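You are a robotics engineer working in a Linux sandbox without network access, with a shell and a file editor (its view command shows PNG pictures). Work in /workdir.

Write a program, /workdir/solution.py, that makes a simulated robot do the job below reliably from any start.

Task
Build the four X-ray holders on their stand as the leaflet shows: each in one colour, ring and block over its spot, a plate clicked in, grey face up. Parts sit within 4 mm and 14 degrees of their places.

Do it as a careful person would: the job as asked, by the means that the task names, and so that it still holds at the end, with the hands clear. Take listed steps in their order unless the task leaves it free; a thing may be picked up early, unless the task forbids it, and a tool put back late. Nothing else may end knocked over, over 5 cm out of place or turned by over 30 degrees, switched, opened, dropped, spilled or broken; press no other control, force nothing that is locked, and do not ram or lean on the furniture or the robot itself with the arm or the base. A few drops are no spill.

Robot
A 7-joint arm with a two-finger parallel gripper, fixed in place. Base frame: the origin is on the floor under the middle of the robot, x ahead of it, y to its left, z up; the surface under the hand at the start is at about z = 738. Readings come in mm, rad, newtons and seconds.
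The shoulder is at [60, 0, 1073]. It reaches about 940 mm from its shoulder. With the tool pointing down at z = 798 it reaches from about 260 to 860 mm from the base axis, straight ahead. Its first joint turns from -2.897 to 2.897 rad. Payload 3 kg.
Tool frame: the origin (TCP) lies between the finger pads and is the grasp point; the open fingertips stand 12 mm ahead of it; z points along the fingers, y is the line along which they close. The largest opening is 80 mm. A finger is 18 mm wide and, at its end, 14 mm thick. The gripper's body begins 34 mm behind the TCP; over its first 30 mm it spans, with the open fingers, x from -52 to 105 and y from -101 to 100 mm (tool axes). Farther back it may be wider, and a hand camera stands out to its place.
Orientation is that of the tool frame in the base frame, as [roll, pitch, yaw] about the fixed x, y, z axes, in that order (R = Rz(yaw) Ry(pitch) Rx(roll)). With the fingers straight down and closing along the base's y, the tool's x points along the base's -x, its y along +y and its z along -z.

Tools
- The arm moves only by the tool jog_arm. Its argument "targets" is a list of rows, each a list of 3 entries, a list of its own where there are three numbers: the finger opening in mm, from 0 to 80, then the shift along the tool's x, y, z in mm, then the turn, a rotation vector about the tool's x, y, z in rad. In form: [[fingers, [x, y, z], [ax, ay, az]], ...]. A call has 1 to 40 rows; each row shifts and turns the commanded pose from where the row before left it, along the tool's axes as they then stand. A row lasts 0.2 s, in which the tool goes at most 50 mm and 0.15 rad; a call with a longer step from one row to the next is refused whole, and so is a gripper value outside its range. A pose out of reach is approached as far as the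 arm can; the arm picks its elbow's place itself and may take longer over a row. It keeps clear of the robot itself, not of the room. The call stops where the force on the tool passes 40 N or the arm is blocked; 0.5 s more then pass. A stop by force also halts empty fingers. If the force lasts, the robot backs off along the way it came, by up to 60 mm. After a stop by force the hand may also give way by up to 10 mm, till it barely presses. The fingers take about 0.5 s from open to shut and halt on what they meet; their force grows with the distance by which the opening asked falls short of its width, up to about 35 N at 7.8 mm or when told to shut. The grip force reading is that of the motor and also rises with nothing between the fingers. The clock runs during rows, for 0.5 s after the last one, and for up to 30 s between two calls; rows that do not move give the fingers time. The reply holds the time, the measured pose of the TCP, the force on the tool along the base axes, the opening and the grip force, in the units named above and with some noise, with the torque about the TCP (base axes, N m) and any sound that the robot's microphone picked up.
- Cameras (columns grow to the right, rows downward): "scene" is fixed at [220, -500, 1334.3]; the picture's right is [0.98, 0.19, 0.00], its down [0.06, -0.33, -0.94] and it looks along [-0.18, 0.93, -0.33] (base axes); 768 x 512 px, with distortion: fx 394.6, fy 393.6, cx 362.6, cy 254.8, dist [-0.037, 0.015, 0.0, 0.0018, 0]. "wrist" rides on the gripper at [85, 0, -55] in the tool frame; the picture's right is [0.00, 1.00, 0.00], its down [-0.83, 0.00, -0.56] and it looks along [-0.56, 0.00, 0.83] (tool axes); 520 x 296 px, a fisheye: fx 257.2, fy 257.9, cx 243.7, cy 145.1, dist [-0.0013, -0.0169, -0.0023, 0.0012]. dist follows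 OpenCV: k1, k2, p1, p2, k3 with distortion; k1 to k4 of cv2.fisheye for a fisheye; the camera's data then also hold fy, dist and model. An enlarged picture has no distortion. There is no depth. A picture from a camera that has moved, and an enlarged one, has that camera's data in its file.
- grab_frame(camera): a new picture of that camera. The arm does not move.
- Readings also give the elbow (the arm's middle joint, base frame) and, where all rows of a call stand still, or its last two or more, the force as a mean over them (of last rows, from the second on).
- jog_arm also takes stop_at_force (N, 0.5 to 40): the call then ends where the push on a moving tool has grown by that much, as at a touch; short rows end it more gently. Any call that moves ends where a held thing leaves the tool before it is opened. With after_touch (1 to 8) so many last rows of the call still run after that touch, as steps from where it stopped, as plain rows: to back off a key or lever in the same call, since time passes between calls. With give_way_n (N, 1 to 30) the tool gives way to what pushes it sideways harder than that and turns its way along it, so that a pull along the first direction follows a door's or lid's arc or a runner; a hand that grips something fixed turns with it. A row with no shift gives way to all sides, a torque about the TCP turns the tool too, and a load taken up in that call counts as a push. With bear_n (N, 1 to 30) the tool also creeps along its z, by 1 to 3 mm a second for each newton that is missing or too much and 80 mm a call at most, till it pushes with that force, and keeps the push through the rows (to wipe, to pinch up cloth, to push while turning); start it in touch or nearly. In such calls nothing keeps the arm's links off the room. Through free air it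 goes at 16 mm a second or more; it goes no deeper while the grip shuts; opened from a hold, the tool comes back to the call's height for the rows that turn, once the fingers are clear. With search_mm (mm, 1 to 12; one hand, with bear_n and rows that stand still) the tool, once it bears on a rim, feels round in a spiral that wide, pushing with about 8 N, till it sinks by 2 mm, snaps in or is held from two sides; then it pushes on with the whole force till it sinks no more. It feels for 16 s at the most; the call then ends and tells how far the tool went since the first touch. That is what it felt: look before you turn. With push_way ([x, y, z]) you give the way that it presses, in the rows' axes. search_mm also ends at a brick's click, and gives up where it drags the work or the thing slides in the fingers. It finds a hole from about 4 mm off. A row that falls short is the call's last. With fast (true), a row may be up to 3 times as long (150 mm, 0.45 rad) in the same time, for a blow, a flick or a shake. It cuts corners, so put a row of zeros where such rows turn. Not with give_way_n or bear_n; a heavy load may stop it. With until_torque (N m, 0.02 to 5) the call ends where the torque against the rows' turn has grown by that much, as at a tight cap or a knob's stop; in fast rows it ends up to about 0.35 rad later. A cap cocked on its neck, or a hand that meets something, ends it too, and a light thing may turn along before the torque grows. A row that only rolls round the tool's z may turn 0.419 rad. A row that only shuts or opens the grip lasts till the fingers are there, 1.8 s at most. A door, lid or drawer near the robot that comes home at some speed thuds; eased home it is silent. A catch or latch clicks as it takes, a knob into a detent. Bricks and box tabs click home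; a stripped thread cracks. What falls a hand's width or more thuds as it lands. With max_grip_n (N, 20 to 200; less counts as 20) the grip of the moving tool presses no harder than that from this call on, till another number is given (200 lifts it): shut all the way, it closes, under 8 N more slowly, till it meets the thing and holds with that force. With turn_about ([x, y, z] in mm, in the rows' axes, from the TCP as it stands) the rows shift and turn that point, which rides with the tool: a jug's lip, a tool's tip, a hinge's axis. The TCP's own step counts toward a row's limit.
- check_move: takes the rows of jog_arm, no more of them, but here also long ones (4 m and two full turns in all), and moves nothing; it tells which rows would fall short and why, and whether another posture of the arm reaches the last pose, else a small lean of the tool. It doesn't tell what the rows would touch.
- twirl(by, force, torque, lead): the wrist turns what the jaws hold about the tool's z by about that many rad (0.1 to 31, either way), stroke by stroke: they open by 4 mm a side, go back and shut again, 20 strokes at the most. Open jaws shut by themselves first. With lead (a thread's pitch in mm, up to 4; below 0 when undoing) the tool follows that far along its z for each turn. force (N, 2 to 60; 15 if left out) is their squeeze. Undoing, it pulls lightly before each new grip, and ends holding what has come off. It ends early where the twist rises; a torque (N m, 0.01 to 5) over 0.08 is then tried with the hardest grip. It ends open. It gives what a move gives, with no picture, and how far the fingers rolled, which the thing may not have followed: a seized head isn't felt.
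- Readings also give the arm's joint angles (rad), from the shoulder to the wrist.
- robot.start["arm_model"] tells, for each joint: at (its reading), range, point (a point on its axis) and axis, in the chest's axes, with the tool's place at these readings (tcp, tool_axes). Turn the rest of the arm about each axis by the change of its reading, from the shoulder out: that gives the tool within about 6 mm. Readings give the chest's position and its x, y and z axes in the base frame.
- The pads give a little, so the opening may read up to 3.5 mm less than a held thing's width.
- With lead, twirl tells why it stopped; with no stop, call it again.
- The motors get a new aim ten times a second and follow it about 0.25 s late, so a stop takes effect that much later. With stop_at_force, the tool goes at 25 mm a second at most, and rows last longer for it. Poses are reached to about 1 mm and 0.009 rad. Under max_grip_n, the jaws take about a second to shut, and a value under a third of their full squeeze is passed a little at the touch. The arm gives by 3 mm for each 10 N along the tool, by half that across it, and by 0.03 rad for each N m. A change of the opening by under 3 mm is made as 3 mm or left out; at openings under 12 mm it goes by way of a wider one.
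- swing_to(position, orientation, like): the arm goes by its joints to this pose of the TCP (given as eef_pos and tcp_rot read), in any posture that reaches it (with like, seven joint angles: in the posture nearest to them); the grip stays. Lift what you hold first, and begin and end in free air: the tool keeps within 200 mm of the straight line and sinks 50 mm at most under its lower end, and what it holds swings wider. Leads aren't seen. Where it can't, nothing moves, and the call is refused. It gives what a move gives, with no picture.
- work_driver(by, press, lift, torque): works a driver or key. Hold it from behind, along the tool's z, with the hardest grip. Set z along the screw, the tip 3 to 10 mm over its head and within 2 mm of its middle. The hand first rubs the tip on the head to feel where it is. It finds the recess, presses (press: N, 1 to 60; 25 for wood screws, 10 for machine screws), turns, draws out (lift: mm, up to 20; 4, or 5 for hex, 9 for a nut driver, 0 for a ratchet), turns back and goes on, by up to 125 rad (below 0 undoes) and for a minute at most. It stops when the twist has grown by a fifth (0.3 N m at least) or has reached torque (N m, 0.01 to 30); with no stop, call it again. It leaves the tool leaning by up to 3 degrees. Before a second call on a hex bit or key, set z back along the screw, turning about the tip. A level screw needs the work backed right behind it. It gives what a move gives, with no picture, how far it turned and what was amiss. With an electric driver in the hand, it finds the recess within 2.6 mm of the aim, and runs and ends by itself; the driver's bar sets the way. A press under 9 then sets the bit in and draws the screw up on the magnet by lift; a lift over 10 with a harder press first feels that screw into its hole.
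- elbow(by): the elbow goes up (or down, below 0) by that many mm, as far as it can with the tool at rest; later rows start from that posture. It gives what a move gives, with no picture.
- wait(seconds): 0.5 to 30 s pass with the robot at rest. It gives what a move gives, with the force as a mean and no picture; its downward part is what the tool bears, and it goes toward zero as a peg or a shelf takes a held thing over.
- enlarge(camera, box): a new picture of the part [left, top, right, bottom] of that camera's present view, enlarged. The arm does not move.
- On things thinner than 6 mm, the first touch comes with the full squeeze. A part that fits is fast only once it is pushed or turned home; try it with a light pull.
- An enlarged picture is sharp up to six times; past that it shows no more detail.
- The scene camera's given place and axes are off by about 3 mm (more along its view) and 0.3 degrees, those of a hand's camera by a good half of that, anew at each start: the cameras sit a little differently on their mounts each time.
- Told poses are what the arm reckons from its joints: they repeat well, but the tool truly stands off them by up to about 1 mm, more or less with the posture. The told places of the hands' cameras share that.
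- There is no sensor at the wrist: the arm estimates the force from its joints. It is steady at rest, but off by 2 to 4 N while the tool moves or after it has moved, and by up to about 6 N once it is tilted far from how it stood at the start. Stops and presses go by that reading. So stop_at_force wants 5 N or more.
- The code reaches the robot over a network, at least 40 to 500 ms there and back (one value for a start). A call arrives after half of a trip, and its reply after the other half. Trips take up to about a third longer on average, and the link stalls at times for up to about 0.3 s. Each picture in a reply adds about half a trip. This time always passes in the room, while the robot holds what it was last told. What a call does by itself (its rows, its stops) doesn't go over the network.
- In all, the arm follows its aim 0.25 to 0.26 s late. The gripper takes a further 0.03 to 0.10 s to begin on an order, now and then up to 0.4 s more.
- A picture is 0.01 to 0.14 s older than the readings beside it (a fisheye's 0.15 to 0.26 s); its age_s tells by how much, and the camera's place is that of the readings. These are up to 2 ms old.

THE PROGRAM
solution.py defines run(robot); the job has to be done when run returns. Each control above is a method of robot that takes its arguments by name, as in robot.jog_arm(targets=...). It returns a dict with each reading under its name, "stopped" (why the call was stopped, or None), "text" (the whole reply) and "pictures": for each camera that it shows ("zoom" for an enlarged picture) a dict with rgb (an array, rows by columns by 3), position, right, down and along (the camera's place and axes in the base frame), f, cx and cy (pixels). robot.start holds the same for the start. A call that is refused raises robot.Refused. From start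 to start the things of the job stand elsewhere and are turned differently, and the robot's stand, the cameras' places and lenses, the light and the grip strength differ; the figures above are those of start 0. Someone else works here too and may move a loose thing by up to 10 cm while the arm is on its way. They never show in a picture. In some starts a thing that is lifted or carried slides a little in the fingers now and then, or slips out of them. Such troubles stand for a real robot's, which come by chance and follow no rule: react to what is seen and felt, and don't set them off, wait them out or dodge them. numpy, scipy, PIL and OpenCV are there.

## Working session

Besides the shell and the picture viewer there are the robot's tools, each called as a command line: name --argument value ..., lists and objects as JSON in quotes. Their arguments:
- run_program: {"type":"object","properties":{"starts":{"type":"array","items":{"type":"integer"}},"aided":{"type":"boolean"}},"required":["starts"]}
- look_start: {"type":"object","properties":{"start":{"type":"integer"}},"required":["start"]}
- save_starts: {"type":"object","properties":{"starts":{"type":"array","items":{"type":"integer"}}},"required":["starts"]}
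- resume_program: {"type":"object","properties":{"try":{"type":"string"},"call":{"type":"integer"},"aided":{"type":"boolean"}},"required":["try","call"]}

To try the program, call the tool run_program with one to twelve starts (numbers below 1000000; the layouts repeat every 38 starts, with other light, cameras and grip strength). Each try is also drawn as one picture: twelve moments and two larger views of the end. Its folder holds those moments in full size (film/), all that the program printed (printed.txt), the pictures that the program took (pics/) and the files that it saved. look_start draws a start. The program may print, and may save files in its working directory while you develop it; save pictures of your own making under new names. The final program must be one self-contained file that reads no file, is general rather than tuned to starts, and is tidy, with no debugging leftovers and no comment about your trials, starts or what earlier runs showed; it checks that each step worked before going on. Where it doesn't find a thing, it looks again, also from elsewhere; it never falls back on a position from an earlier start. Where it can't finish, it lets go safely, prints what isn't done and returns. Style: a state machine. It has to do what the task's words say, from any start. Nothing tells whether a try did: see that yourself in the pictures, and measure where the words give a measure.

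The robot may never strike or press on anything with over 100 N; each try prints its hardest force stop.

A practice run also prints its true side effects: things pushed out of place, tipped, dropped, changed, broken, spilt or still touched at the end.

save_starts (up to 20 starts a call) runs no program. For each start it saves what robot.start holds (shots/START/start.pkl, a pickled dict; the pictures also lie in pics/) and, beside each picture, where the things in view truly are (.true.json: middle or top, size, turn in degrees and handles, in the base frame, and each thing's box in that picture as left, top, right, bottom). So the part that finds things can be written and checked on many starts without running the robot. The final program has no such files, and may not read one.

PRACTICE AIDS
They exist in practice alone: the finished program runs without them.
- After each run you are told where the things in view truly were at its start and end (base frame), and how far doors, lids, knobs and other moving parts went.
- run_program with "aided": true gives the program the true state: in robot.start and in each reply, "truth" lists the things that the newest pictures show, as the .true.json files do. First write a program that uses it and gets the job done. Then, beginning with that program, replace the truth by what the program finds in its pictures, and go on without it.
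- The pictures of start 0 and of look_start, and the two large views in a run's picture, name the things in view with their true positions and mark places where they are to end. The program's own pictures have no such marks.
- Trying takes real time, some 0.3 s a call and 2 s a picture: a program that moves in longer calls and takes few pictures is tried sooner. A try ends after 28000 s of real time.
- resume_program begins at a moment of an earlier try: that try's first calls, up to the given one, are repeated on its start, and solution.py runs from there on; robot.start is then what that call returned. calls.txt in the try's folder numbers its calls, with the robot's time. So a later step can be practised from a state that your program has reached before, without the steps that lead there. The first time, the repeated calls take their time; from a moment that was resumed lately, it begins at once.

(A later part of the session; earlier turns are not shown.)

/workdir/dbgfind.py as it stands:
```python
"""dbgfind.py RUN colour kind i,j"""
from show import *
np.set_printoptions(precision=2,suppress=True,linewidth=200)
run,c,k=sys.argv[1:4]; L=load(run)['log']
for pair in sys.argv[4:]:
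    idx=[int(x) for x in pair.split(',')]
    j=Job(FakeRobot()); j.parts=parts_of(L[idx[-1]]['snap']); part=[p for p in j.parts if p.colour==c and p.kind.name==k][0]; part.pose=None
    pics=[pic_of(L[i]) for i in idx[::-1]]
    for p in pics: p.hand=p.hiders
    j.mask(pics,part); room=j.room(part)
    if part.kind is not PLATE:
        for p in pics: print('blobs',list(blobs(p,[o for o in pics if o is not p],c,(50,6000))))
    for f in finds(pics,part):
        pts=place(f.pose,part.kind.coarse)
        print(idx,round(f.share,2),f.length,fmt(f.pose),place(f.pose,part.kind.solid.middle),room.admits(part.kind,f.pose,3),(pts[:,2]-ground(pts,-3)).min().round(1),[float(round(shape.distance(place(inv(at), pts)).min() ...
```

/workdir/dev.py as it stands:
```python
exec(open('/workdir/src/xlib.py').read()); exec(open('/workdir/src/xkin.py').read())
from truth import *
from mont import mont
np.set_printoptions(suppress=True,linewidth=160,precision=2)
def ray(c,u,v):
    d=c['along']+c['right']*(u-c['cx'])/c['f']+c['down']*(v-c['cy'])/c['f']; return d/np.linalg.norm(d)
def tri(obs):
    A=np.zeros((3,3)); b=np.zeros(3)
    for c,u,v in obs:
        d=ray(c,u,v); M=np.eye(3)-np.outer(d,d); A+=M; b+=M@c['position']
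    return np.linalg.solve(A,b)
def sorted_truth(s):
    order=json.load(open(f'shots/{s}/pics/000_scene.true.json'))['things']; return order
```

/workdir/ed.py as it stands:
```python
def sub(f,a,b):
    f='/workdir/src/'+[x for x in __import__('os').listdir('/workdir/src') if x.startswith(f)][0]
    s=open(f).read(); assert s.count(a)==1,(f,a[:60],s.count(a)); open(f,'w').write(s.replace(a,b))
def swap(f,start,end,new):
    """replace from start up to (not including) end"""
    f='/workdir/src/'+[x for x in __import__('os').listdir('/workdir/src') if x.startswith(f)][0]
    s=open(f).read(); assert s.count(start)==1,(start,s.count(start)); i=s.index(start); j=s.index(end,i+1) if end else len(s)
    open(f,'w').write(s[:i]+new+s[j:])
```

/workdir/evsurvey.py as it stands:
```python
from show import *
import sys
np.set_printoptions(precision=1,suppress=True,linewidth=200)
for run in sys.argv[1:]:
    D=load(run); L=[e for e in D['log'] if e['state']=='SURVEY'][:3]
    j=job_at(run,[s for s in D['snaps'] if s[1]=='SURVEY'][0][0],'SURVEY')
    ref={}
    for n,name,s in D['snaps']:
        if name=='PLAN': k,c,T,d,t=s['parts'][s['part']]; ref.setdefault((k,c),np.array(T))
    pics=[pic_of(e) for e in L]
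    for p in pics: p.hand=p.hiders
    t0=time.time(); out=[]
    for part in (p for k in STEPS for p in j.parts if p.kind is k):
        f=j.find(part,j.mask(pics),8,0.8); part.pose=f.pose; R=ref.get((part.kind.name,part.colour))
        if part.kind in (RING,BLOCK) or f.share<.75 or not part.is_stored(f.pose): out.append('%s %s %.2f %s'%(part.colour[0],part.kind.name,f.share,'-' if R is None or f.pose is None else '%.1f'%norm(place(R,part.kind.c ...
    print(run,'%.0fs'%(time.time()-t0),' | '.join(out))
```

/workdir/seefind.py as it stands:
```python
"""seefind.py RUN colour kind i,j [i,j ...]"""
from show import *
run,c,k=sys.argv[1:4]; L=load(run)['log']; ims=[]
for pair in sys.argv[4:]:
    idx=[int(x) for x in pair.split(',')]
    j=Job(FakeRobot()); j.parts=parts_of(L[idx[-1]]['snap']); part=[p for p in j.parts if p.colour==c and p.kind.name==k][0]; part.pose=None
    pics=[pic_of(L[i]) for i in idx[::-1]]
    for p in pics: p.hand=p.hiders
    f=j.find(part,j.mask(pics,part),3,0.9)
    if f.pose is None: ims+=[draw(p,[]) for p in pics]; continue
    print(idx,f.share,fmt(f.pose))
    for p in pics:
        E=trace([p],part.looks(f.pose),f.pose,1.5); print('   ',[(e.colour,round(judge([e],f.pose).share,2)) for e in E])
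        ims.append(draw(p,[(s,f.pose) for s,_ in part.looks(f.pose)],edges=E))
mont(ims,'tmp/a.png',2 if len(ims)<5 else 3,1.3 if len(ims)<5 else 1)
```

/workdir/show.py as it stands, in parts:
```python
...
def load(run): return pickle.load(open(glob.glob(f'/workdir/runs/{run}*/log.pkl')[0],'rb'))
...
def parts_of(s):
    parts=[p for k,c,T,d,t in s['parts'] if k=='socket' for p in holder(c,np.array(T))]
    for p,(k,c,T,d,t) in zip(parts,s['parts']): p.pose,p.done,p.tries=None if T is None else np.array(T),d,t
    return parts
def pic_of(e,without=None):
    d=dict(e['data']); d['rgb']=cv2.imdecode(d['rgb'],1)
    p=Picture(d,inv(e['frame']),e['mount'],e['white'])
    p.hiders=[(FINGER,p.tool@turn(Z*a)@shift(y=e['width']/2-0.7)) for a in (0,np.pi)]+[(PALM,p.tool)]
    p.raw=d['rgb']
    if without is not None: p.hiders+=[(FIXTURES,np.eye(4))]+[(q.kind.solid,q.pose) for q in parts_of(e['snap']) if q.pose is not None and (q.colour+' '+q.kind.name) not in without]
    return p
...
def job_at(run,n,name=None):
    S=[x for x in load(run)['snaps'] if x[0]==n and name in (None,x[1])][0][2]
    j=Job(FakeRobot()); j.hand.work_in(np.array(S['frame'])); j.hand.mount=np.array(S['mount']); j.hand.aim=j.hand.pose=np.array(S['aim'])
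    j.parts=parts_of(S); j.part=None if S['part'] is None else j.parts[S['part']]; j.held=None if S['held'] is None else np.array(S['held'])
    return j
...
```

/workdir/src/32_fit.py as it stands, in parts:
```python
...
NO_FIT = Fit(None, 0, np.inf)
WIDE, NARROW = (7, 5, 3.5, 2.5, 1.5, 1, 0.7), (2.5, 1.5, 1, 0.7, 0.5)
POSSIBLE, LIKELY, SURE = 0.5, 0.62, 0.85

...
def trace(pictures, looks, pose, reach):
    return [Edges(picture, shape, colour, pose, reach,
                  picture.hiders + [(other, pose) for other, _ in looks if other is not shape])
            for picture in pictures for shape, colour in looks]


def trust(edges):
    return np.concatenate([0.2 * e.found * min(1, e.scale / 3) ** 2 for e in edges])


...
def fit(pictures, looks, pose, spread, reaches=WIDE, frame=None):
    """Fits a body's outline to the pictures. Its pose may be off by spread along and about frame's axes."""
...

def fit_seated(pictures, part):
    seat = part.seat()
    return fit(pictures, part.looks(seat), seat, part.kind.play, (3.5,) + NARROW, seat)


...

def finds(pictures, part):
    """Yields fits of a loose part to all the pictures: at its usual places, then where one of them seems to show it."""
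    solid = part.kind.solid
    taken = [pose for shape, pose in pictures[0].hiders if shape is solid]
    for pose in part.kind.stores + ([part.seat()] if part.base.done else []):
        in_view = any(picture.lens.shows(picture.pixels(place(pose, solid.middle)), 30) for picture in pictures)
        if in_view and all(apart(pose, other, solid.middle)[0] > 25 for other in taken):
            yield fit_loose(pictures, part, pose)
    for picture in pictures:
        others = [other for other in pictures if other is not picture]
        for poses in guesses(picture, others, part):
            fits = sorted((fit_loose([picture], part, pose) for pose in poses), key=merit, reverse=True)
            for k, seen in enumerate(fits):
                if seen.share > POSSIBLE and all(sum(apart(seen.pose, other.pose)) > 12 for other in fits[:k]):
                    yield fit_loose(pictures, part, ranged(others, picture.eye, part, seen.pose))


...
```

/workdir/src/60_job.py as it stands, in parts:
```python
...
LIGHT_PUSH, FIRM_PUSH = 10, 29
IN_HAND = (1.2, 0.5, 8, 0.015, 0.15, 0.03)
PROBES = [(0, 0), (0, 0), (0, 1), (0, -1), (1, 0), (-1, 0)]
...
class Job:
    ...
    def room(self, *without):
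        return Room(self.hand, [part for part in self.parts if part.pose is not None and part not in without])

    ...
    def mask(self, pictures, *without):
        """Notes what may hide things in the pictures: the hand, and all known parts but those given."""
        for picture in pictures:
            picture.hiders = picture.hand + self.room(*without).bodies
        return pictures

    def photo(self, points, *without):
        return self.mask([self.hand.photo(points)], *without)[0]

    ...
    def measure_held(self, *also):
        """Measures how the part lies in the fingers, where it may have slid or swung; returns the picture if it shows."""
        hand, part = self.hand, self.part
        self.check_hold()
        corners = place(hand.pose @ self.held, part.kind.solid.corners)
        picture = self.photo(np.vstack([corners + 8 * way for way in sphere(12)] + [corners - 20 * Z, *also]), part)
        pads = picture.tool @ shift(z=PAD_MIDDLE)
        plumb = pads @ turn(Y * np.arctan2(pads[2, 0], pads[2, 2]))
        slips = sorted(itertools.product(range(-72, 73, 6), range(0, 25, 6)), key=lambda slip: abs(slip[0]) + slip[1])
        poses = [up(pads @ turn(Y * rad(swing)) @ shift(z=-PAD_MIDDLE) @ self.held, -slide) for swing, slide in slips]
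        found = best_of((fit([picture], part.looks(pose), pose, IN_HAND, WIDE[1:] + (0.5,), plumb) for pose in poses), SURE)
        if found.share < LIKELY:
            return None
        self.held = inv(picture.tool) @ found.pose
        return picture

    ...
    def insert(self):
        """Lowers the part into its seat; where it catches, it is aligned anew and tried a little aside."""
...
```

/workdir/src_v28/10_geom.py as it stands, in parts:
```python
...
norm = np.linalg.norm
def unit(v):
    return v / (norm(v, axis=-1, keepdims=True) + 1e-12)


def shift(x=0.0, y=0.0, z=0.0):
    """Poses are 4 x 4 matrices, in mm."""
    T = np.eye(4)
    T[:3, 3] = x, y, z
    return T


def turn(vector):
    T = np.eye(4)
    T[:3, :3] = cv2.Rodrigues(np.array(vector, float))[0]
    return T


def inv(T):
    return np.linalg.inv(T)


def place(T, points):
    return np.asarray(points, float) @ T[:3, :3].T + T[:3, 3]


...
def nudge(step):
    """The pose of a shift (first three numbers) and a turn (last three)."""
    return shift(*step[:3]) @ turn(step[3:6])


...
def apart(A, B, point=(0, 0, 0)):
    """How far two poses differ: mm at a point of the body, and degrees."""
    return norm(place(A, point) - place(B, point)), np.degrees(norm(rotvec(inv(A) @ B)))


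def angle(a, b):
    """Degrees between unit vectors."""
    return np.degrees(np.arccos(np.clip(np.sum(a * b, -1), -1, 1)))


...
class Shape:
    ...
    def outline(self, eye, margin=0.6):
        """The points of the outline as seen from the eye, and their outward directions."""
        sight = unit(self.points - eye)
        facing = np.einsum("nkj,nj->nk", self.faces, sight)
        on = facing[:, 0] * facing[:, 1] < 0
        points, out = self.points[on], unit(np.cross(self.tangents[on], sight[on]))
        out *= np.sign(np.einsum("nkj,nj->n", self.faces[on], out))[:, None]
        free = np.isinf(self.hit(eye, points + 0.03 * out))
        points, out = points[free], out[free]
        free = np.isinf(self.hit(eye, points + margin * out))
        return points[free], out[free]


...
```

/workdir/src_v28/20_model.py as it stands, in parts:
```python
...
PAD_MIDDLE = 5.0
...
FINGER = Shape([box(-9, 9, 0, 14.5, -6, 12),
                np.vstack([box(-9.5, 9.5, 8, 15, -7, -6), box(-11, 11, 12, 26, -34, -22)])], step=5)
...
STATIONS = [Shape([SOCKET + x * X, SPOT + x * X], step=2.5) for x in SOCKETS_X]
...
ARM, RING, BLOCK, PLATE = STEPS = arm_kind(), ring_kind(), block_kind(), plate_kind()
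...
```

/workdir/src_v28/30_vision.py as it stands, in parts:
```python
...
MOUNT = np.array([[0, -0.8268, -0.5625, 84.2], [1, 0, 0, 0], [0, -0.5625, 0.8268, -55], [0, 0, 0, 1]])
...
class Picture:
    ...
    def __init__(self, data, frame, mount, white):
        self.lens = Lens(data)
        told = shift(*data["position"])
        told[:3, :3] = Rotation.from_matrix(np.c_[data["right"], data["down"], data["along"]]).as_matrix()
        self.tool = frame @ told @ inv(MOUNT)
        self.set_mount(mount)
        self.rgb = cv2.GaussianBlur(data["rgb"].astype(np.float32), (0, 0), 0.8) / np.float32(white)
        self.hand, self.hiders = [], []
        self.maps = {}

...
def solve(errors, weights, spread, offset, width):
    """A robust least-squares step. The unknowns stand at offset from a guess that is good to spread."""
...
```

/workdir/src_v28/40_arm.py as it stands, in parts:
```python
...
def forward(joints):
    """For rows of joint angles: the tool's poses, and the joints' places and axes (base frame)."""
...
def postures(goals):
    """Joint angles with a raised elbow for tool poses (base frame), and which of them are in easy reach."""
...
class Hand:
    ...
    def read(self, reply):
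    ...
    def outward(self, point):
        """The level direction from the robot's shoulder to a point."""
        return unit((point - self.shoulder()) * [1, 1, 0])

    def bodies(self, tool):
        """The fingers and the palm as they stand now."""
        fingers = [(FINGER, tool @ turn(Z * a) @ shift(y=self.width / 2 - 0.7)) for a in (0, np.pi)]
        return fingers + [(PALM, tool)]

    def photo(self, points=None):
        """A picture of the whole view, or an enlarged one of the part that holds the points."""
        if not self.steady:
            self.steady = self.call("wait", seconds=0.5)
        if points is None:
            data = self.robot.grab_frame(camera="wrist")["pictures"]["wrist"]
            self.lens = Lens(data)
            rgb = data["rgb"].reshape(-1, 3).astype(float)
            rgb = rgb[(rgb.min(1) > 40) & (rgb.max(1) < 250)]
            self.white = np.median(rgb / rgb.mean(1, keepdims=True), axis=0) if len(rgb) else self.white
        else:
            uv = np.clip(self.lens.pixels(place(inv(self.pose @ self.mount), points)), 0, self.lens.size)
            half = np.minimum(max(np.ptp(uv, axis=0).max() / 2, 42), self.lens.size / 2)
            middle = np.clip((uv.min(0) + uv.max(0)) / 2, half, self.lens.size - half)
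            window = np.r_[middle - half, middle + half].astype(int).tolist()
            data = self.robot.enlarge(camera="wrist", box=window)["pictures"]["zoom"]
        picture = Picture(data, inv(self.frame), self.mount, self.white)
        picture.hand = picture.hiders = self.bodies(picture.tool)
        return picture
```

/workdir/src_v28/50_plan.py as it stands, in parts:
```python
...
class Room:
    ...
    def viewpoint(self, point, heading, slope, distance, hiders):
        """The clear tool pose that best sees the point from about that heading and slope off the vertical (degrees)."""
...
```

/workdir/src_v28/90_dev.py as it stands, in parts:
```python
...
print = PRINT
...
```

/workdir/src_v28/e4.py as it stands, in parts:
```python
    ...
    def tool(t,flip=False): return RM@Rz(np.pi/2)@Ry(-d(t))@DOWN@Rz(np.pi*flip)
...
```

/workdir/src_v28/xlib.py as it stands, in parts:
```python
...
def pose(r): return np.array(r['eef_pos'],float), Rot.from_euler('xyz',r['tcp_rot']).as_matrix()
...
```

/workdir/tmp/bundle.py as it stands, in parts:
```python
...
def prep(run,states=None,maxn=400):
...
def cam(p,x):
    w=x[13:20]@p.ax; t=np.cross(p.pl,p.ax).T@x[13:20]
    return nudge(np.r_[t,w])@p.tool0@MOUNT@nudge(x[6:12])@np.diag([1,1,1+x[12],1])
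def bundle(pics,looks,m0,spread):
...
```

```bash
cd /workdir && ./py tmp/bundle.py 029_start52; cat > tmp/cov.py <<'E'
from show import *
sys.path.insert(0,'/workdir/tmp')
from bundle import cam
class V: pass
def analyse(run,views,gain=1,prior=(2,2,2.5,.004,.004,.004)):
    S=load(run)['snaps']; j=job_at(run,S[2][0],'SURVEY'); frame=j.hand.frame; room=j.room()
    Js=[];W=[];B=[];info=[]
    for x,y,swerve,slope,dist,size in views:
        pt=np.array([x,y,30.]); o=j.hand.outward(pt); T=room.viewpoint(pt,np.degrees(np.arctan2(o[1],o[0]))+swerve,slope,dist,[])
        p=V(); q=postures((frame@T)[None])[0]; _,pl,ax=forward(q); p.pl=place(inv(frame),pl[0]); p.ax=ax[0]@frame[:3,:3]; p.tool0=T
        C=T@MOUNT; eye=C[:3,3]; d=norm(eye-pt); f=260/(size/np.sqrt(d*d-size*size)); info.append('%.0f/%.0f/%.0f'%(np.degrees(np.arctan2(-C[0,2],C[1,2])),angle(C[:3,2],-Z),d))
        for s in STATIONS:
            P,out=s.outline(eye); pr=lambda P,C:(lambda c:c[:,:2]/c[:,2:]*f)(place(inv(C),P))
            uv=pr(P,C); ok=(np.abs(uv)<255).all(1)
            if not ok.any(): continue
            P,out,uv=P[ok],out[ok],uv[ok]; n=pr(P+.5*out,C)-uv; sc=2*np.median(norm(n,axis=1)); n=unit(n)
            Js.append(np.stack([((pr(place(nudge(e[:6]),P),cam(p,e))-uv)*n).sum(1)/sc/1e-6 for e in np.eye(20)*1e-6],1))
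            W.append(np.full(len(P),gain*0.2*0.6*min(1,sc/3)**2/0.65**2*0.7)); B.append(np.full(len(P),1/sc))
    J=np.vstack(Js); W=np.concatenate(W); B=np.concatenate(B); sp=np.r_[20,20,20,.001,.001,.1,prior]
    K=np.linalg.solve(J[:,:12].T*W@J[:,:12]+np.diag(sp**-2.),J[:,:12].T*W)
    true=np.r_[[0]*6,1.3,1.3,2.8,.003,.003,.003,0,[.0007]*7]
    E=(K@J-np.eye(20)[:12])*true
    parts=[E[:,6:12],E[:,13:],(K@B)[:,None]*0.15,(K@np.ones(len(B)))[:,None]*0.05,K*0.3]
    tot=np.sqrt(sum((e**2).sum(1) for e in parts)); k=[1,1,1,1e3,1e3,1e3]*2
    print(' '.join(info)); print('   total',(tot*k).round(2)[[0,1,2,5,6,7,8,9,10,11]],' prior-part',(np.sqrt((parts[0]**2).sum(1))*k).round(1)[6:],'q-part',(np.sqrt((parts[1]**2).sum(1))*k).round(1)[6:])
old=[(0,-30,s,sl,d,155) for s,sl,d in ((0,35,380),(-65,40,380),(0,20,300),(65,40,380))]
for run in sys.argv[1:]:
    print(run)
    analyse(run,old); analyse(run,old,10)
    for name,ex in (('A',[(x,-25,s,sl,d,75) for x in (-90,90) for s,sl,d in ((-70,50,200),(0,5,200),(70,50,200))]),
                    ('B',[(x,-25,s,sl,d,60) for x in (-117,117) for s,sl,d in ((-70,55,200),(0,0,200),(70,55,200))]),
                    ('C',[(x,-25,s,sl,d,85) for x in (-78,78) for s,sl,d in ((-75,55,220),(0,0,220),(0,55,220),(75,55,220))]),
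                    ('D',[(x,-25,s,sl,d,85) for x in (-78,78) for s,sl,d in ((-75,55,220),(0,0,220),(75,55,220))])):
        print(name,end=' '); analyse(run,old[:1]+ex); analyse(run,old[:1]+ex,1,(5,5,8,.01,.01,.01))
E
./py tmp/cov.py 029_start52 029_start54
```

```text
029_start52 135 run mount [ 1.51 -1.65 -3.7 ] [2.3 3.5 0. ]
  mount  med 0.657 stand [-0.1 -0.  -0.7] [-0.  -0.   1.5] mount [-0.09 -0.31 -0.64] [ 2.5  3.1 -1.4] f 0.00% q [-0. -0. -0. -0.  0. -0. -0.]
  +f     med 0.668 stand [-0.1  0.  -0.8] [-0.  -0.   1.1] mount [ 0.01 -0.42 -1.41] [ 2.1  2.7 -1.3] f 0.32% q [-0. -0. -0. -0. -0. -0. -0.]
  +q     med 0.648 stand [ 0.1  0.2 -0.6] [-0.  -0.   0.9] mount [-0.09 -0.43 -0.56] [ 2.5  3.  -1.2] f 0.00% q [ 0.  -0.2 -0.3 -0.1  0.1 -0.1 -0.2]
  +f+q   med 0.662 stand [ 0.2  0.2 -0.7] [-0.  -0.   0.5] mount [ 0.01 -0.52 -1.33] [ 2.2  2.6 -1. ] f 0.33% q [ 0.  -0.2 -0.3 -0.1  0.  -0.2 -0.1]
029_start52
-2/35/380 -67/40/380 -2/20/300 63/40/380
   total [0.88 0.63 0.98 2.84 0.54 0.53 0.74 1.76 1.43 2.61]  prior-part [0.5 0.5 0.7 1.7 1.4 2.6] q-part [0.1 0.1 0.1 0.1 0.3 0.3]
-2/35/380 -67/40/380 -2/20/300 63/40/380
   total [0.89 0.64 0.56 2.26 0.25 0.25 0.26 0.68 0.94 2.13]  prior-part [0.2 0.1 0.1 0.4 0.5 1.5] q-part [0.1 0.2 0.2 0.3 0.8 1.4]
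A -2/35/380 -65/50/200 5/17/200 75/50/200 -79/50/200 -9/29/200 61/50/200
   total [0.83 0.51 0.55 1.15 0.18 0.22 0.26 0.66 0.55 1.26]  prior-part [0.1 0.1 0.1 0.4 0.3 0.5] q-part [0.2 0.1 0.1 0.4 0.4 1.2]
-2/35/380 -65/50/200 5/17/200 75/50/200 -79/50/200 -9/29/200 61/50/200
   total [0.83 0.51 0.54 1.16 0.18 0.19 0.23 0.59 0.52 1.35]  prior-part [0.  0.  0.  0.1 0.1 0.1] q-part [0.2 0.2 0.1 0.5 0.5 1.3]
B -2/35/380 -63/55/200 7/24/200 77/55/200 -81/55/200 -11/24/200 59/55/200
   total [0.87 0.51 0.49 1.18 0.21 0.23 0.26 0.66 0.55 1.38]  prior-part [0.1 0.2 0.2 0.5 0.3 0.5] q-part [0.2 0.1 0.1 0.4 0.4 1.3]
-2/35/380 -63/55/200 7/24/200 77/55/200 -81/55/200 -11/24/200 59/55/200
   total [0.86 0.51 0.47 1.19 0.21 0.15 0.18 0.56 0.5  1.5 ]  prior-part [0.  0.  0.  0.1 0.1 0.1] q-part [0.2 0.1 0.1 0.5 0.5 1.5]
C -2/35/380 -71/55/220 4/24/220 4/55/220 79/55/220 -83/55/220 -8/24/220 -8/55/220 67/55/220
   total [0.86 0.52 0.52 1.19 0.22 0.21 0.27 0.51 0.57 1.27]  prior-part [0.1 0.2 0.1 0.4 0.3 0.5] q-part [0.2 0.1 0.1 0.2 0.4 1.1]
-2/35/380 -71/55/220 4/24/220 4/55/220 79/55/220 -83/55/220 -8/24/220 -8/55/220 67/55/220
   total [0.86 0.52 0.51 1.21 0.23 0.15 0.25 0.35 0.53 1.36]  prior-part [0.  0.  0.  0.1 0.1 0.1] q-part [0.2 0.1 0.1 0.3 0.5 1.3]
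D -2/35/380 -71/55/220 4/24/220 79/55/220 -83/55/220 -8/24/220 67/55/220
   total [0.87 0.51 0.47 1.21 0.19 0.22 0.31 0.61 0.54 1.35]  prior-part [0.1 0.2 0.2 0.4 0.4 0.6] q-part [0.2 0.1 0.2 0.4 0.4 1.2]
-2/35/380 -71/55/220 4/24/220 79/55/220 -83/55/220 -8/24/220 67/55/220
   total [0.87 0.51 0.46 1.24 0.19 0.15 0.28 0.49 0.45 1.45]  prior-part [0.  0.  0.  0.1 0.1 0.1] q-part [0.2 0.1 0.2 0.4 0.4 1.4]
029_start54
-7/35/380 -72/40/380 -7/20/300 58/40/380
   total [0.89 0.62 0.99 2.83 0.55 0.54 0.74 1.76 1.44 2.61]  prior-part [0.5 0.5 0.7 1.7 1.4 2.6] q-part [0.1 0.1 0.1 0.1 0.3 0.3]
-7/35/380 -72/40/380 -7/20/300 58/40/380
   total [0.91 0.63 0.59 2.21 0.28 0.26 0.25 0.69 0.96 2.12]  prior-part [0.2 0.1 0.1 0.4 0.5 1.5] q-part [0.2 0.2 0.1 0.3 0.8 1.4]
A -7/35/380 -70/50/200 0/29/200 70/50/200 -83/50/200 -13/29/200 57/50/200
   total [0.85 0.5  0.52 1.14 0.19 0.25 0.33 0.64 0.57 1.29]  prior-part [0.1 0.2 0.2 0.4 0.3 0.5] q-part [0.2 0.1 0.2 0.4 0.5 1.2]
-7/35/380 -70/50/200 0/29/200 70/50/200 -83/50/200 -13/29/200 57/50/200
   total [0.84 0.5  0.47 1.15 0.19 0.16 0.29 0.55 0.54 1.39]  prior-part [0.  0.  0.  0.1 0.1 0.1] q-part [0.2 0.1 0.2 0.5 0.5 1.4]
B -7/35/380 -68/55/200 2/24/200 72/55/200 -85/55/200 -15/24/200 55/55/200
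   total [0.87 0.51 0.52 1.16 0.22 0.24 0.27 0.67 0.6  1.39]  prior-part [0.1 0.2 0.2 0.5 0.3 0.6] q-part [0.2 0.1 0.1 0.5 0.5 1.3]
-7/35/380 -68/55/200 2/24/200 72/55/200 -85/55/200 -15/24/200 55/55/200
   total [0.87 0.51 0.5  1.17 0.23 0.18 0.19 0.58 0.57 1.5 ]  prior-part [0.  0.  0.  0.1 0.1 0.1] q-part [0.2 0.1 0.1 0.5 0.5 1.5]
C -7/35/380 -76/55/220 -1/24/220 -1/55/220 74/55/220 -88/55/220 -13/24/220 -13/55/220 62/55/220
   total [0.86 0.51 0.55 1.17 0.23 0.21 0.26 0.52 0.59 1.29]  prior-part [0.1 0.2 0.1 0.4 0.3 0.5] q-part [0.2 0.1 0.1 0.2 0.5 1.2]
-7/35/380 -76/55/220 -1/24/220 -1/55/220 74/55/220 -88/55/220 -13/24/220 -13/55/220 62/55/220
   total [0.86 0.51 0.54 1.19 0.24 0.15 0.24 0.37 0.56 1.39]  prior-part [0.  0.  0.  0.1 0.1 0.1] q-part [0.2 0.1 0.1 0.3 0.5 1.4]
D -7/35/380 -76/55/220 -1/24/220 74/55/220 -88/55/220 -13/24/220 62/55/220
   total [0.88 0.5  0.49 1.19 0.2  0.22 0.3  0.63 0.56 1.37]  prior-part [0.1 0.2 0.2 0.5 0.4 0.6] q-part [0.2 0.1 0.2 0.4 0.4 1.2]
-7/35/380 -76/55/220 -1/24/220 74/55/220 -88/55/220 -13/24/220 62/55/220
   total [0.88 0.5  0.48 1.22 0.2  0.16 0.27 0.52 0.49 1.48]  prior-part [0.  0.  0.  0.1 0.1 0.1] q-part [0.2 0.1 0.2 0.5 0.5 1.5]
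```

```bash
cd /workdir && cat > tmp/b2.py <<'E'
from show import *
sys.path.insert(0,'/workdir/tmp')
from bundle import *
pics,looks,m0=prep('029_start52')
base=[20,20,20,.001,.001,.1,2,2,2.5,.004,.004,.004]
for a,b in ((0,4),(0,30),(30,60),(60,100),(100,135)):
  for name,sp in (('mount',base+[1e-6]*8),('+q',base+[1e-6]+[.001]*7),('tilt',[20,20,20,.01,.01,.1,5,5,5,.01,.01,.01]+[1e-6]+[.003]*7)):
        x,r=bundle(pics[a:b],looks,m0,sp)
        print(a,b,pics[b-1].i,'  %-6s med %.3f stand'%(name,r),x[:3].round(1),(x[3:6]*1000).round(1),'mount',x[6:9].round(2),(x[9:12]*1000).round(1),'q',(x[13:]*1000).round(1))
E
./py tmp/b2.py; python3 - <<'E'
import json,glob
for r in ('029_start52','029_start54','028_start14'):
    f=sorted(glob.glob(f'/workdir/runs/{r}/pics/*.json'))
    for x in f[:1]+f[2:3]: print(x,open(x).read()[:600].replace('\n',' '))
E
```

```text
0 4 5   mount  med 0.207 stand [ 0. -0.  0.] [-0.  0.  0.] mount [ 1.51 -1.65 -3.72] [2.3 3.5 0. ] q [ 0. -0.  0. -0. -0. -0. -0.]
0 4 5   +q     med 0.197 stand [0.1 0.3 0.3] [-0.   0.   0.3] mount [ 1.46 -1.63 -3.79] [2.2 3.4 0. ] q [ 0.  -0.1  0.  -0.2 -0.2 -0.2 -0.1]
0 4 5   tilt   med nan stand [0. 0. 0.] [0. 0. 0.] mount [0. 0. 0.] [0. 0. 0.] q [0. 0. 0. 0. 0. 0. 0.]
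0 30 57   mount  med 0.804 stand [-0.5 -0.2  0.3] [-0.  -0.   1.8] mount [ 0.44 -0.46 -0.83] [ 0.5  2.3 -0.2] q [-0. -0. -0. -0. -0. -0. -0.]
0 30 57   +q     med 0.793 stand [-0.5 -0.   0.4] [-0.  -0.   1.7] mount [ 0.46 -0.46 -0.82] [ 0.5  2.2 -0.1] q [-0.  -0.1 -0.  -0.1 -0.  -0.1 -0.1]
0 30 57   tilt   med 0.163 stand [1.2 1.  2.2] [-6.1 -0.5  0.8] mount [ 0.51 -1.37 -5.23] [0.7 4.9 0.8] q [ 0.  -1.4 -0.3  0.3 -1.8 -1.6 -0.2]
30 60 142   mount  med 0.769 stand [-0.6  0.1  0.1] [ 0.  -0.   0.4] mount [ 0.57 -0.29 -0.91] [ 0.8  1.8 -0.6] q [-0. -0.  0. -0.  0. -0. -0.]
30 60 142   +q     med 0.749 stand [-0.5  0.3  0.1] [ 0.  -0.   0.1] mount [ 0.59 -0.34 -0.9 ] [ 0.9  1.8 -0.5] q [-0.  -0.1  0.  -0.1  0.  -0.2 -0.1]
30 60 142   tilt   med 0.658 stand [-0.5  0.9  0.5] [-0.  -2.  -0.7] mount [ 0.69 -0.11 -1.25] [ 2.1  2.2 -0.4] q [-0.  -0.4  0.1 -0.5 -0.1 -0.7 -0.1]
60 100 269   mount  med 0.548 stand [-0.1  0.1 -0.8] [ 0.  -0.   4.2] mount [ 0.31 -0.38 -0.2 ] [ 1.9  1.3 -2.1] q [-0. -0.  0.  0.  0.  0. -0.]
60 100 269   +q     med 0.550 stand [-0.1  0.  -0.7] [ 0.  -0.   4.3] mount [ 0.32 -0.37 -0.23] [ 1.9  1.2 -2. ] q [-0.  -0.  -0.   0.   0.   0.1 -0.1]
60 100 269   tilt   med 0.484 stand [ 0.   0.1 -0.6] [ 0.4 -1.6  4. ] mount [ 0.34  0.03 -0.34] [ 4.   1.7 -4. ] q [-0.  -0.3 -0.2 -0.3  0.1  0.6 -0.4]
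100 135 323   mount  med 0.641 stand [-0.3  0.  -0.3] [ 0.   0.  -2.2] mount [ 0.47 -0.43 -1.05] [ 0.8  1.5 -0.8] q [-0. -0. -0. -0.  0. -0. -0.]
100 135 323   +q     med 0.629 stand [-0.3  0.2 -0.3] [ 0.   0.  -2.5] mount [ 0.47 -0.47 -0.98] [ 0.9  1.5 -0.7] q [-0.  -0.1 -0.  -0.1  0.1 -0.2 -0.1]
100 135 323   tilt   med 0.541 stand [-0.2  0.7 -0.7] [ 0.2  0.3 -1.7] mount [ 0.41 -0.89 -0.75] [ 1.7  2.1 -1.4] q [-0.  -0.3 -0.  -0.6  0.2 -0.6 -0.2]
/workdir/runs/029_start52/pics/000_scene.json {"position": [50.0, -500.0, 1329.3], "right": [0.0397, -0.9992, 0.0], "down": [-0.7303, -0.029, -0.6825], "along": [0.682, 0.0271, -0.7309], "f": 340.7, "cx": 362.6, "cy": 254.8, "fy": 339.8, "dist": [-0.037, 0.015, 0.0, 0.0018, 0], "model": "radial", "age_s": 0.094}
/workdir/runs/029_start52/pics/001_wrist.json {"position": [319.1, -269.6, 1073.1], "right": [0.0036, 1.0, -0.0009], "down": [0.8285, -0.0024, 0.5599], "along": [0.5599, -0.0028, -0.8285], "f": 257.2, "cx": 243.7, "cy": 145.1, "fy": 257.9, "dist": [-0.0013, -0.0169, -0.0023, 0.0012], "model": "fisheye", "age_s": 0.25}
/workdir/runs/029_start54/pics/000_scene.json {"position": [220.0, 650.0, 1498.3], "right": [-0.9618, 0.2737, 0.0], "down": [0.259, 0.9101, -0.3236], "along": [-0.0886, -0.3112, -0.9462], "f": 395.2, "cx": 362.6, "cy": 254.8, "fy": 394.2, "dist": [-0.037, 0.015, 0.0, 0.0018, 0], "model": "radial", "age_s": 0.136}
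/workdir/runs/029_start54/pics/001_wrist.json {"position": [-88.5, 531.1, 1068.8], "right": [-0.0022, 1.0, -0.001], "down": [0.8261, 0.0024, 0.5635], "along": [0.5635, 0.0004, -0.8261], "f": 257.2, "cx": 243.7, "cy": 145.1, "fy": 257.9, "dist": [-0.0013, -0.0169, -0.0023, 0.0012], "model": "fisheye", "age_s": 0.184}
/workdir/runs/028_start14/pics/000_scene.json {"position": [400.0, 650.0, 1506.2], "right": [-0.9981, -0.0613, 0.0], "down": [-0.0558, 0.9079, -0.4154], "along": [0.0255, -0.4146, -0.9096], "f": 348.8, "cx": 362.6, "cy": 254.8, "fy": 347.9, "dist": [-0.037, 0.015, 0.0, 0.0018, 0], "model": "radial", "age_s": 0.099}
/workdir/runs/028_start14/pics/001_wrist.json {"position": [311.1, 109.2, 1115.6], "right": [-0.0007, 1.0, -0.0011], "down": [0.8273, 0.0012, 0.5616], "along": [0.5617, -0.0005, -0.8274], "f": 257.2, "cx": 243.7, "cy": 145.1, "fy": 257.9, "dist": [-0.0013, -0.0169, -0.0023, 0.0012], "model": "fisheye", "age_s": 0.215}
numpy/_core/fromnumeric.py:3860: RuntimeWarning: Mean of empty slice.
  return _methods._mean(a, axis=axis, dtype=dtype,
numpy/_core/_methods.py:144: RuntimeWarning: invalid value encountered in scalar divide
  ret = ret.dtype.type(ret / rcount)
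```

```bash
cd /workdir && cat > tmp/b3.py <<'E'
from show import *
sys.path.insert(0,'/workdir/tmp')
from bundle import *
pics,looks,m0=prep('029_start52',['CALIBRATE'])
spread=np.array([20,20,20,.01,.01,.1,5,5,5,.01,.01,.01]+[1e-6]+[.003]*7); x=np.zeros(20); x[6:12]=m0
for reach in (4,3,2,1.5,1,.7):
        for p in pics: p.pose=cam(p,x*(np.arange(20)!=12)); p.eye=p.pose[:3,3]
        edges=trace(pics,looks,nudge(x[:6]),reach)
        def errors(s):
            C={id(p):inv(p.pose)@cam(p,x+s) for p in pics}; S=nudge((x+s)[:6])
            return np.concatenate([e.errors(S,C[id(e.picture)]) for e in edges])
        step=solve(errors,trust(edges),spread,x,reach/2); t=trust(edges)>0
        print(reach,t.sum(),len(t),np.median(np.abs(errors(0*step)[t])),np.median(np.abs(errors(step)[t])),(x+step).round(4)); x=x+step
E
./py tmp/b3.py; cat py; cat dev2.py | head -30
```

```text
4 1630 1632 0.20998440444404698 0.1781416202734485 [ 0.33  0.54  0.23 -0.    0.    0.    1.06 -1.64 -3.86  0.    0.    0.   -0.    0.   -0.    0.   -0.   -0.   -0.   -0.  ]
3 1625 1632 0.17427123788236182 0.15124709403286146 [ 0.36  0.69  0.71 -0.    0.    0.    0.87 -1.48 -4.3   0.    0.    0.   -0.    0.   -0.    0.   -0.   -0.   -0.   -0.  ]
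2 0 0 nan nan [0. 0. 0. 0. 0. 0. 0. 0. 0. 0. 0. 0. 0. 0. 0. 0. 0. 0. 0. 0.]
1.5 835 1632 1.324599161440195 0.29835729563578367 [ 0.06  0.39 -0.72 -0.   -0.    0.    1.17 -1.4  -2.28  0.    0.    0.   -0.    0.   -0.   -0.   -0.   -0.   -0.   -0.  ]
1 1616 1632 0.49430948089469307 0.13285276389252917 [ 0.38  1.09  1.76 -0.    0.    0.    0.39 -1.14 -5.09  0.    0.01 -0.   -0.    0.   -0.    0.   -0.   -0.   -0.   -0.  ]
0.7 0 0 nan nan [0. 0. 0. 0. 0. 0. 0. 0. 0. 0. 0. 0. 0. 0. 0. 0. 0. 0. 0. 0.]
#!/bin/bash
PYTHONPATH=$PYTHONPATH:/workdir exec python3 "$@"
import dev, pickle, json, time
from dev import matframe, sorted_truth, start, truth, mont
import glob
for f in sorted(glob.glob('/workdir/src/[0-7][0-9]_*.py')): exec(compile(open(f).read(),f,'exec'))
def draw(pic,items,flip=True,edges=None):
    im=np.clip(pic.rgb[:,:,::-1],0,255).astype(np.uint8).copy()
    for shape,pose in items:
        p,_=shape.outline(place(inv(pose),pic.eye)); w=place(pose,p)
        for u in pic.pixels(w[~hidden(pic.hiders,pic.eye,w)]): 
            if np.abs(u).max()<5000: cv2.circle(im,tuple((u*16).astype(int)),16,(0,255,255),-1,cv2.LINE_AA,4)
    for e in edges or []:
        for u,f in zip(e.uv,e.found):
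            if f: cv2.circle(im,tuple((u*16).astype(int)),12,(0,0,255),-1,cv2.LINE_AA,4)
    return im[::-1,::-1].copy() if flip else im
def bundle(P,free,bodies,reaches=(4,3,2,1.5,1,.7,.5,.4),mount=lambda P:nudge([P[k] for k in ('mx','my','mz','ma','mb','mc')]),prior={}):
    """bodies: (shapefn,posefn,colour,pics)"""
    from scipy.optimize import least_squares
    for reach in reaches:
        E=[]
        for sf,pf,col,pics in bodies:
            sh=Shape(sf(P),1.0); tree=cKDTree(sh.points); es=[]
            for pic in pics:
                pic.set_mount(MOUNT@mount(P)); e=Edges(pic,sh,col,pf(P),reach); e.idx=tree.query(e.points)[1]; es.append(e)
            E.append((sh,es))
        def res(x,split=False):
            Q=dict(P); Q.update(zip(free,x)); out=[]; M=MOUNT@mount(Q)
            for (sf,pf,col,pics),(sh,es) in zip(bodies,E):
                a,b=np.vstack(sf(Q))[sh.ends.T]; pts=a+(b-a)*sh.shares; T=pf(Q)
                for e in es:
                    e.points=pts[e.idx]; e.picture.set_mount(M); out.append((e.errors(T)+(e.normals@[Q.get('du',0),Q.get('dv',0)]+Q.get('fat',0))/e.scale)[e.found>0])
numpy/_core/fromnumeric.py:3860: RuntimeWarning: Mean of empty slice.
  return _methods._mean(a, axis=axis, dtype=dtype,
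numpy/_core/_methods.py:144: RuntimeWarning: invalid value encountered in scalar divide
  ret = ret.dtype.type(ret / rcount)
```

```bash
cd /workdir && cat > tmp/e.py <<'E'
from ed import *
swap('40','    def bodies(self, tool):','    def photo(','')
sub('40','''        picture.hand = picture.hiders = self.bodies(picture.tool)
''','''        picture.fingers = [(FINGER, picture.tool @ turn(Z * side) @ shift(y=self.width / 2 - 0.7)) for side in (0, np.pi)]
        picture.hiders = picture.fingers
''')
sub('30','self.hand, self.hiders = [], []','self.fingers, self.hiders = [], []')
sub('60','picture.hand + self.room','picture.fingers + self.room')
sub('60','in the pictures: the hand, and all','in the pictures: the fingers, and all')
E
./py tmp/e.py; sed -i 's/+\[(PALM,p.tool)\]//' show.py; grep -n "\.hand\b" *.py | grep -v "j.hand\|solution" | head; ./py tmp/b2.py
```

```text
dbgfind.py:9:    for p in pics: p.hand=p.hiders
evfind.py:14:    for p in pics: p.hand=p.hiders
evsurvey.py:11:    for p in pics: p.hand=p.hiders
seefind.py:8:    for p in pics: p.hand=p.hiders
0 4 5   mount  med 0.207 stand [ 0. -0.  0.] [-0.  0.  0.] mount [ 1.51 -1.65 -3.72] [2.3 3.5 0. ] q [ 0. -0.  0. -0. -0. -0. -0.]
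0 4 5   +q     med 0.197 stand [0.1 0.3 0.3] [-0.   0.   0.3] mount [ 1.46 -1.63 -3.79] [2.2 3.4 0. ] q [ 0.  -0.1  0.  -0.2 -0.2 -0.2 -0.1]
0 4 5   tilt   med 0.113 stand [0.4 1.1 1.8] [-2.2  1.4  2.7] mount [ 0.36 -1.11 -5.15] [ 1.7  5.7 -0.2] q [ 0.  -0.6  0.3 -0.8 -1.1 -1.  -0.3]
0 30 57   mount  med 0.248 stand [ 0.4 -0.1  1. ] [-0.2 -0.3  2.2] mount [ 1.3  -2.05 -5.45] [ 0.1  4.3 -2.6] q [ 0. -0. -0. -0. -0. -0. -0.]
0 30 57   +q     med 0.169 stand [0.9 1.  2.3] [-0.2 -0.2  1.6] mount [ 0.99 -1.49 -5.46] [ 0.4  4.1 -0.3] q [ 0.  -0.6 -0.2 -0.5 -1.3 -1.  -0.1]
0 30 57   tilt   med 0.136 stand [1.5 1.  2.4] [-5.1 -0.7  0.4] mount [ 0.68 -1.34 -5.44] [0.8 4.6 0.7] q [ 0.  -1.3 -0.7  0.1 -1.9 -1.7 -0.2]
30 60 142   mount  med 0.260 stand [ 0.3 -0.2  1.6] [-0.2  0.   0.6] mount [ 1.76 -1.51 -5.81] [ 0.5  2.4 -1.4] q [ 0. -0. -0. -0. -0. -0. -0.]
30 60 142   +q     med 0.162 stand [0.6 0.9 2.1] [-0.2 -0.   0.4] mount [ 1.52 -1.43 -5.45] [ 1.2  2.7 -0.1] q [ 0.  -0.6 -0.  -0.7 -1.2 -0.8 -0.1]
30 60 142   tilt   med 0.140 stand [0.7 0.9 2.2] [-4.6 -0.1  0.6] mount [ 1.12 -1.18 -5.5 ] [1.7 3.8 0.7] q [ 0.  -1.   0.  -0.2 -2.1 -1.3 -0.1]
60 100 269   mount  med 0.218 stand [0.5 0.3 3. ] [-0.2  0.1 -0.6] mount [ 1.8  -0.35 -6.61] [1.1 0.5 0.6] q [ 0. -0. -0. -0. -0. -0.  0.]
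60 100 269   +q     med 0.135 stand [1.9 1.1 2.3] [-0.2 -0.3 -0.1] mount [ 0.84 -1.22 -5.53] [0.8 3.7 1. ] q [ 0.  -0.6 -1.2 -0.3 -1.7 -1.7 -0.1]
60 100 269   tilt   med 0.124 stand [2.1 1.4 2. ] [-1.8 -1.3 -0.9] mount [ 0.71 -1.45 -5.15] [0.9 4.1 1.2] q [ 0.1 -1.1 -1.4 -0.1 -1.9 -2.3 -0.1]
100 135 323   mount  med 0.175 stand [0.3 0.1 1.5] [-0.2 -0.2 -0.1] mount [ 2.54 -1.56 -5.77] [ 0.4 -0.9 -1.5] q [ 0. -0. -0. -0. -0. -0.  0.]
100 135 323   +q     med 0.142 stand [0.6 1.1 2.2] [-0.2 -0.1  0.7] mount [ 1.73 -1.47 -5.41] [ 0.7  1.6 -0.4] q [ 0.  -0.6 -0.  -0.7 -1.1 -0.8 -0. ]
100 135 323   tilt   med 0.125 stand [1.1 1.3 2.5] [-4.1 -0.8  0.4] mount [ 1.24 -1.37 -5.4 ] [0.9 3.1 0.4] q [ 0.  -1.  -0.3 -0.8 -1.7 -1.2 -0.1]
```

```bash
cd /workdir && sed -i 's/p.hand=p.hiders/p.fingers=p.hiders/' dbgfind.py evfind.py evsurvey.py seefind.py && cat > tmp/e.py <<'E'
from ed import *
swap('32','def fit_seated(','def finds(','''def fit_near(pictures, part, pose, spread, frame):
    """Fits a part whose pose is known to that spread. If it doesn't match, the arm's own error is allowed for."""
    near = fit(pictures, part.looks(pose), pose, spread, NARROW, frame)
    if near.share > SURE:
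        return near
    far = fit(pictures, part.looks(pose), pose, np.hypot(spread, POSTURE_ERROR), (5,) + NARROW, frame)
    return far if far.share > max(near.share + 0.1, LIKELY) else near


def fit_seated(pictures, part):
    return fit_near(pictures, part, part.seat(), part.kind.play, part.seat())


def fit_again(pictures, part, pose):
    """Refines a pose that has been measured before. An arm's thin outline may change it less."""
    spread = np.array([0.6, 0.6, 0.3, 0.008, 0.008, 0.008]) * (1 if part.kind is ARM else 2)
    return fit_near(pictures, part, pose, spread, shift(*place(pose, part.kind.looks[0][0].middle)))


''')
sub('30','''(2.5, 1.5, 1, 0.7, 0.5)
''','''(3.5, 2.5, 1.5, 1, 0.7, 0.5)
POSTURE_ERROR = (2.5, 2.5, 2, 0.005, 0.005, 0.005)
''')
sub('60','IN_HAND, WIDE[1:] + (0.5,), plumb','IN_HAND, (5,) + NARROW, plumb')
sub('60','IN_HAND = (1.2, 0.5, 8,','IN_HAND = (1.5, 1.2, 8,')
sub('10','''        points, out = self.points[on], unit(np.cross(self.tangents[on], sight[on]))
        out *= np.sign(np.einsum("nkj,nj->n", self.faces[on], out))[:, None]
''','''        points, out = self.points[on], unit(np.cross(self.tangents[on], sight[on]))
        out *= np.sign(np.einsum("nkj,nj->n", self.faces[on], out))[:, None]
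''')
sub('10','on = facing[:, 0] * facing[:, 1] < 0','on = (facing[:, 0] * facing[:, 1] < 0) & (np.abs((self.tangents * sight).sum(1)) < 0.95)')
sub('10','"""The points of the outline as seen from the eye, and their outward directions."""','"""The points of the outline as seen from the eye, but for edges seen end-on, and their outward directions."""')
E
./py tmp/e.py; cat > tmp/d9.py <<'E'
from show import *
import collections
R=collections.defaultdict(list)
class H: pass
for run in sys.argv[1:]:
    L=load(run)['log']
    for i,e in enumerate(L):
        if e['state'] not in('ALIGN','GRASP') or not e['fits']: continue
        P=parts_of(e['snap']); part=P[e['snap']['part']]; base=part.base
        p=pic_of(e,[part.colour+' '+part.kind.name])
        if e['state']=='GRASP':
            T=e['fits'][0][2]; pose=min((part.pose@s for s in part.kind.symmetries),key=lambda A:apart(A,T)[1])
            f=fit_again([p],part,pose); R['grasp',part.kind.name].append((f.share,apart(f.pose,pose,part.kind.solid.middle)[0],run[-2:],i)); continue
        pads=p.tool@shift(z=PAD_MIDDLE); plumb=pads@turn(Y*np.arctan2(pads[2,0],pads[2,2])); pose=p.tool@np.array(e['snap']['held'])
        f=fit([p],part.looks(pose),pose,IN_HAND,(5,)+NARROW,plumb); old=e['fits'][0]
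        R['held',part.kind.name].append((f.share,apart(f.pose,old[2])[0],run[-2:],i))
        p=pic_of(e,[part.colour+' '+part.kind.name, base.colour+' '+base.kind.name]); p.hiders.append((part.kind.solid,f.pose))
        f=fit_again([p],base,base.pose)
        seat=lambda B:(B@inv(base.kind.seat)@part.kind.seat@shift(z=part.kind.lead))[:3,3]
        R['base',part.kind.name].append((f.share,norm(seat(f.pose)-seat(base.pose))*(f.share>SURE),run[-2:],i))
for k,v in sorted(R.items()):
    print(k,len(v),'med %.2f'%np.median([x[0] for x in v]),'low',' '.join('%.2f@%s:%d'%(x[0],*x[2:]) for x in sorted(v)[:7]),'| moves',' '.join('%.1f@%s:%d'%x[1:] for x in sorted(v,key=lambda x:-x[1])[:5]))
E
./py tmp/d9.py 025_start6 025_start7 025_start8 025_start9 028_start13 028_start14 028_start15 028_start16 028_start17 028_start18 028_start19; ./py tmp/d9.py 029_start52 029_start54
```

```text
Traceback (most recent call last):
  File "/workdir/tmp/e.py", line 22, in <module>
    sub('30','''(2.5, 1.5, 1, 0.7, 0.5)
    ~~~^^^^^^^^^^^^^^^^^^^^^^^^^^^^^^^^
  File "/workdir/ed.py", line 3, in sub
    s=open(f).read(); assert s.count(a)==1,(f,a[:60],s.count(a)); open(f,'w').write(s.replace(a,b))
                             ^^^^^^^^^^^^^
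AssertionError: ('/workdir/src/30_vision.py', '(2.5, 1.5, 1, 0.7, 0.5)\n', 0)
Traceback (most recent call last):
  File "/workdir/tmp/d9.py", line 18, in <module>
    f=fit_again([p],base,base.pose)
  File "/workdir/src/32_fit.py", line 287, in fit_again
    return fit_near(pictures, part, pose, spread, shift(*place(pose, part.kind.looks[0][0].middle)))
  File "/workdir/src/32_fit.py", line 276, in fit_near
    far = fit(pictures, part.looks(pose), pose, np.hypot(spread, POSTURE_ERROR), (5,) + NARROW, frame)
                                                                 ^^^^^^^^^^^^^
NameError: name 'POSTURE_ERROR' is not defined
Traceback (most recent call last):
  File "/workdir/tmp/d9.py", line 13, in <module>
    f=fit_again([p],part,pose); R['grasp',part.kind.name].append((f.share,apart(f.pose,pose,part.kind.solid.middle)[0],run[-2:],i)); continue
  File "/workdir/src/32_fit.py", line 287, in fit_again
    return fit_near(pictures, part, pose, spread, shift(*place(pose, part.kind.looks[0][0].middle)))
  File "/workdir/src/32_fit.py", line 276, in fit_near
    far = fit(pictures, part.looks(pose), pose, np.hypot(spread, POSTURE_ERROR), (5,) + NARROW, frame)
                                                                 ^^^^^^^^^^^^^
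NameError: name 'POSTURE_ERROR' is not defined
```

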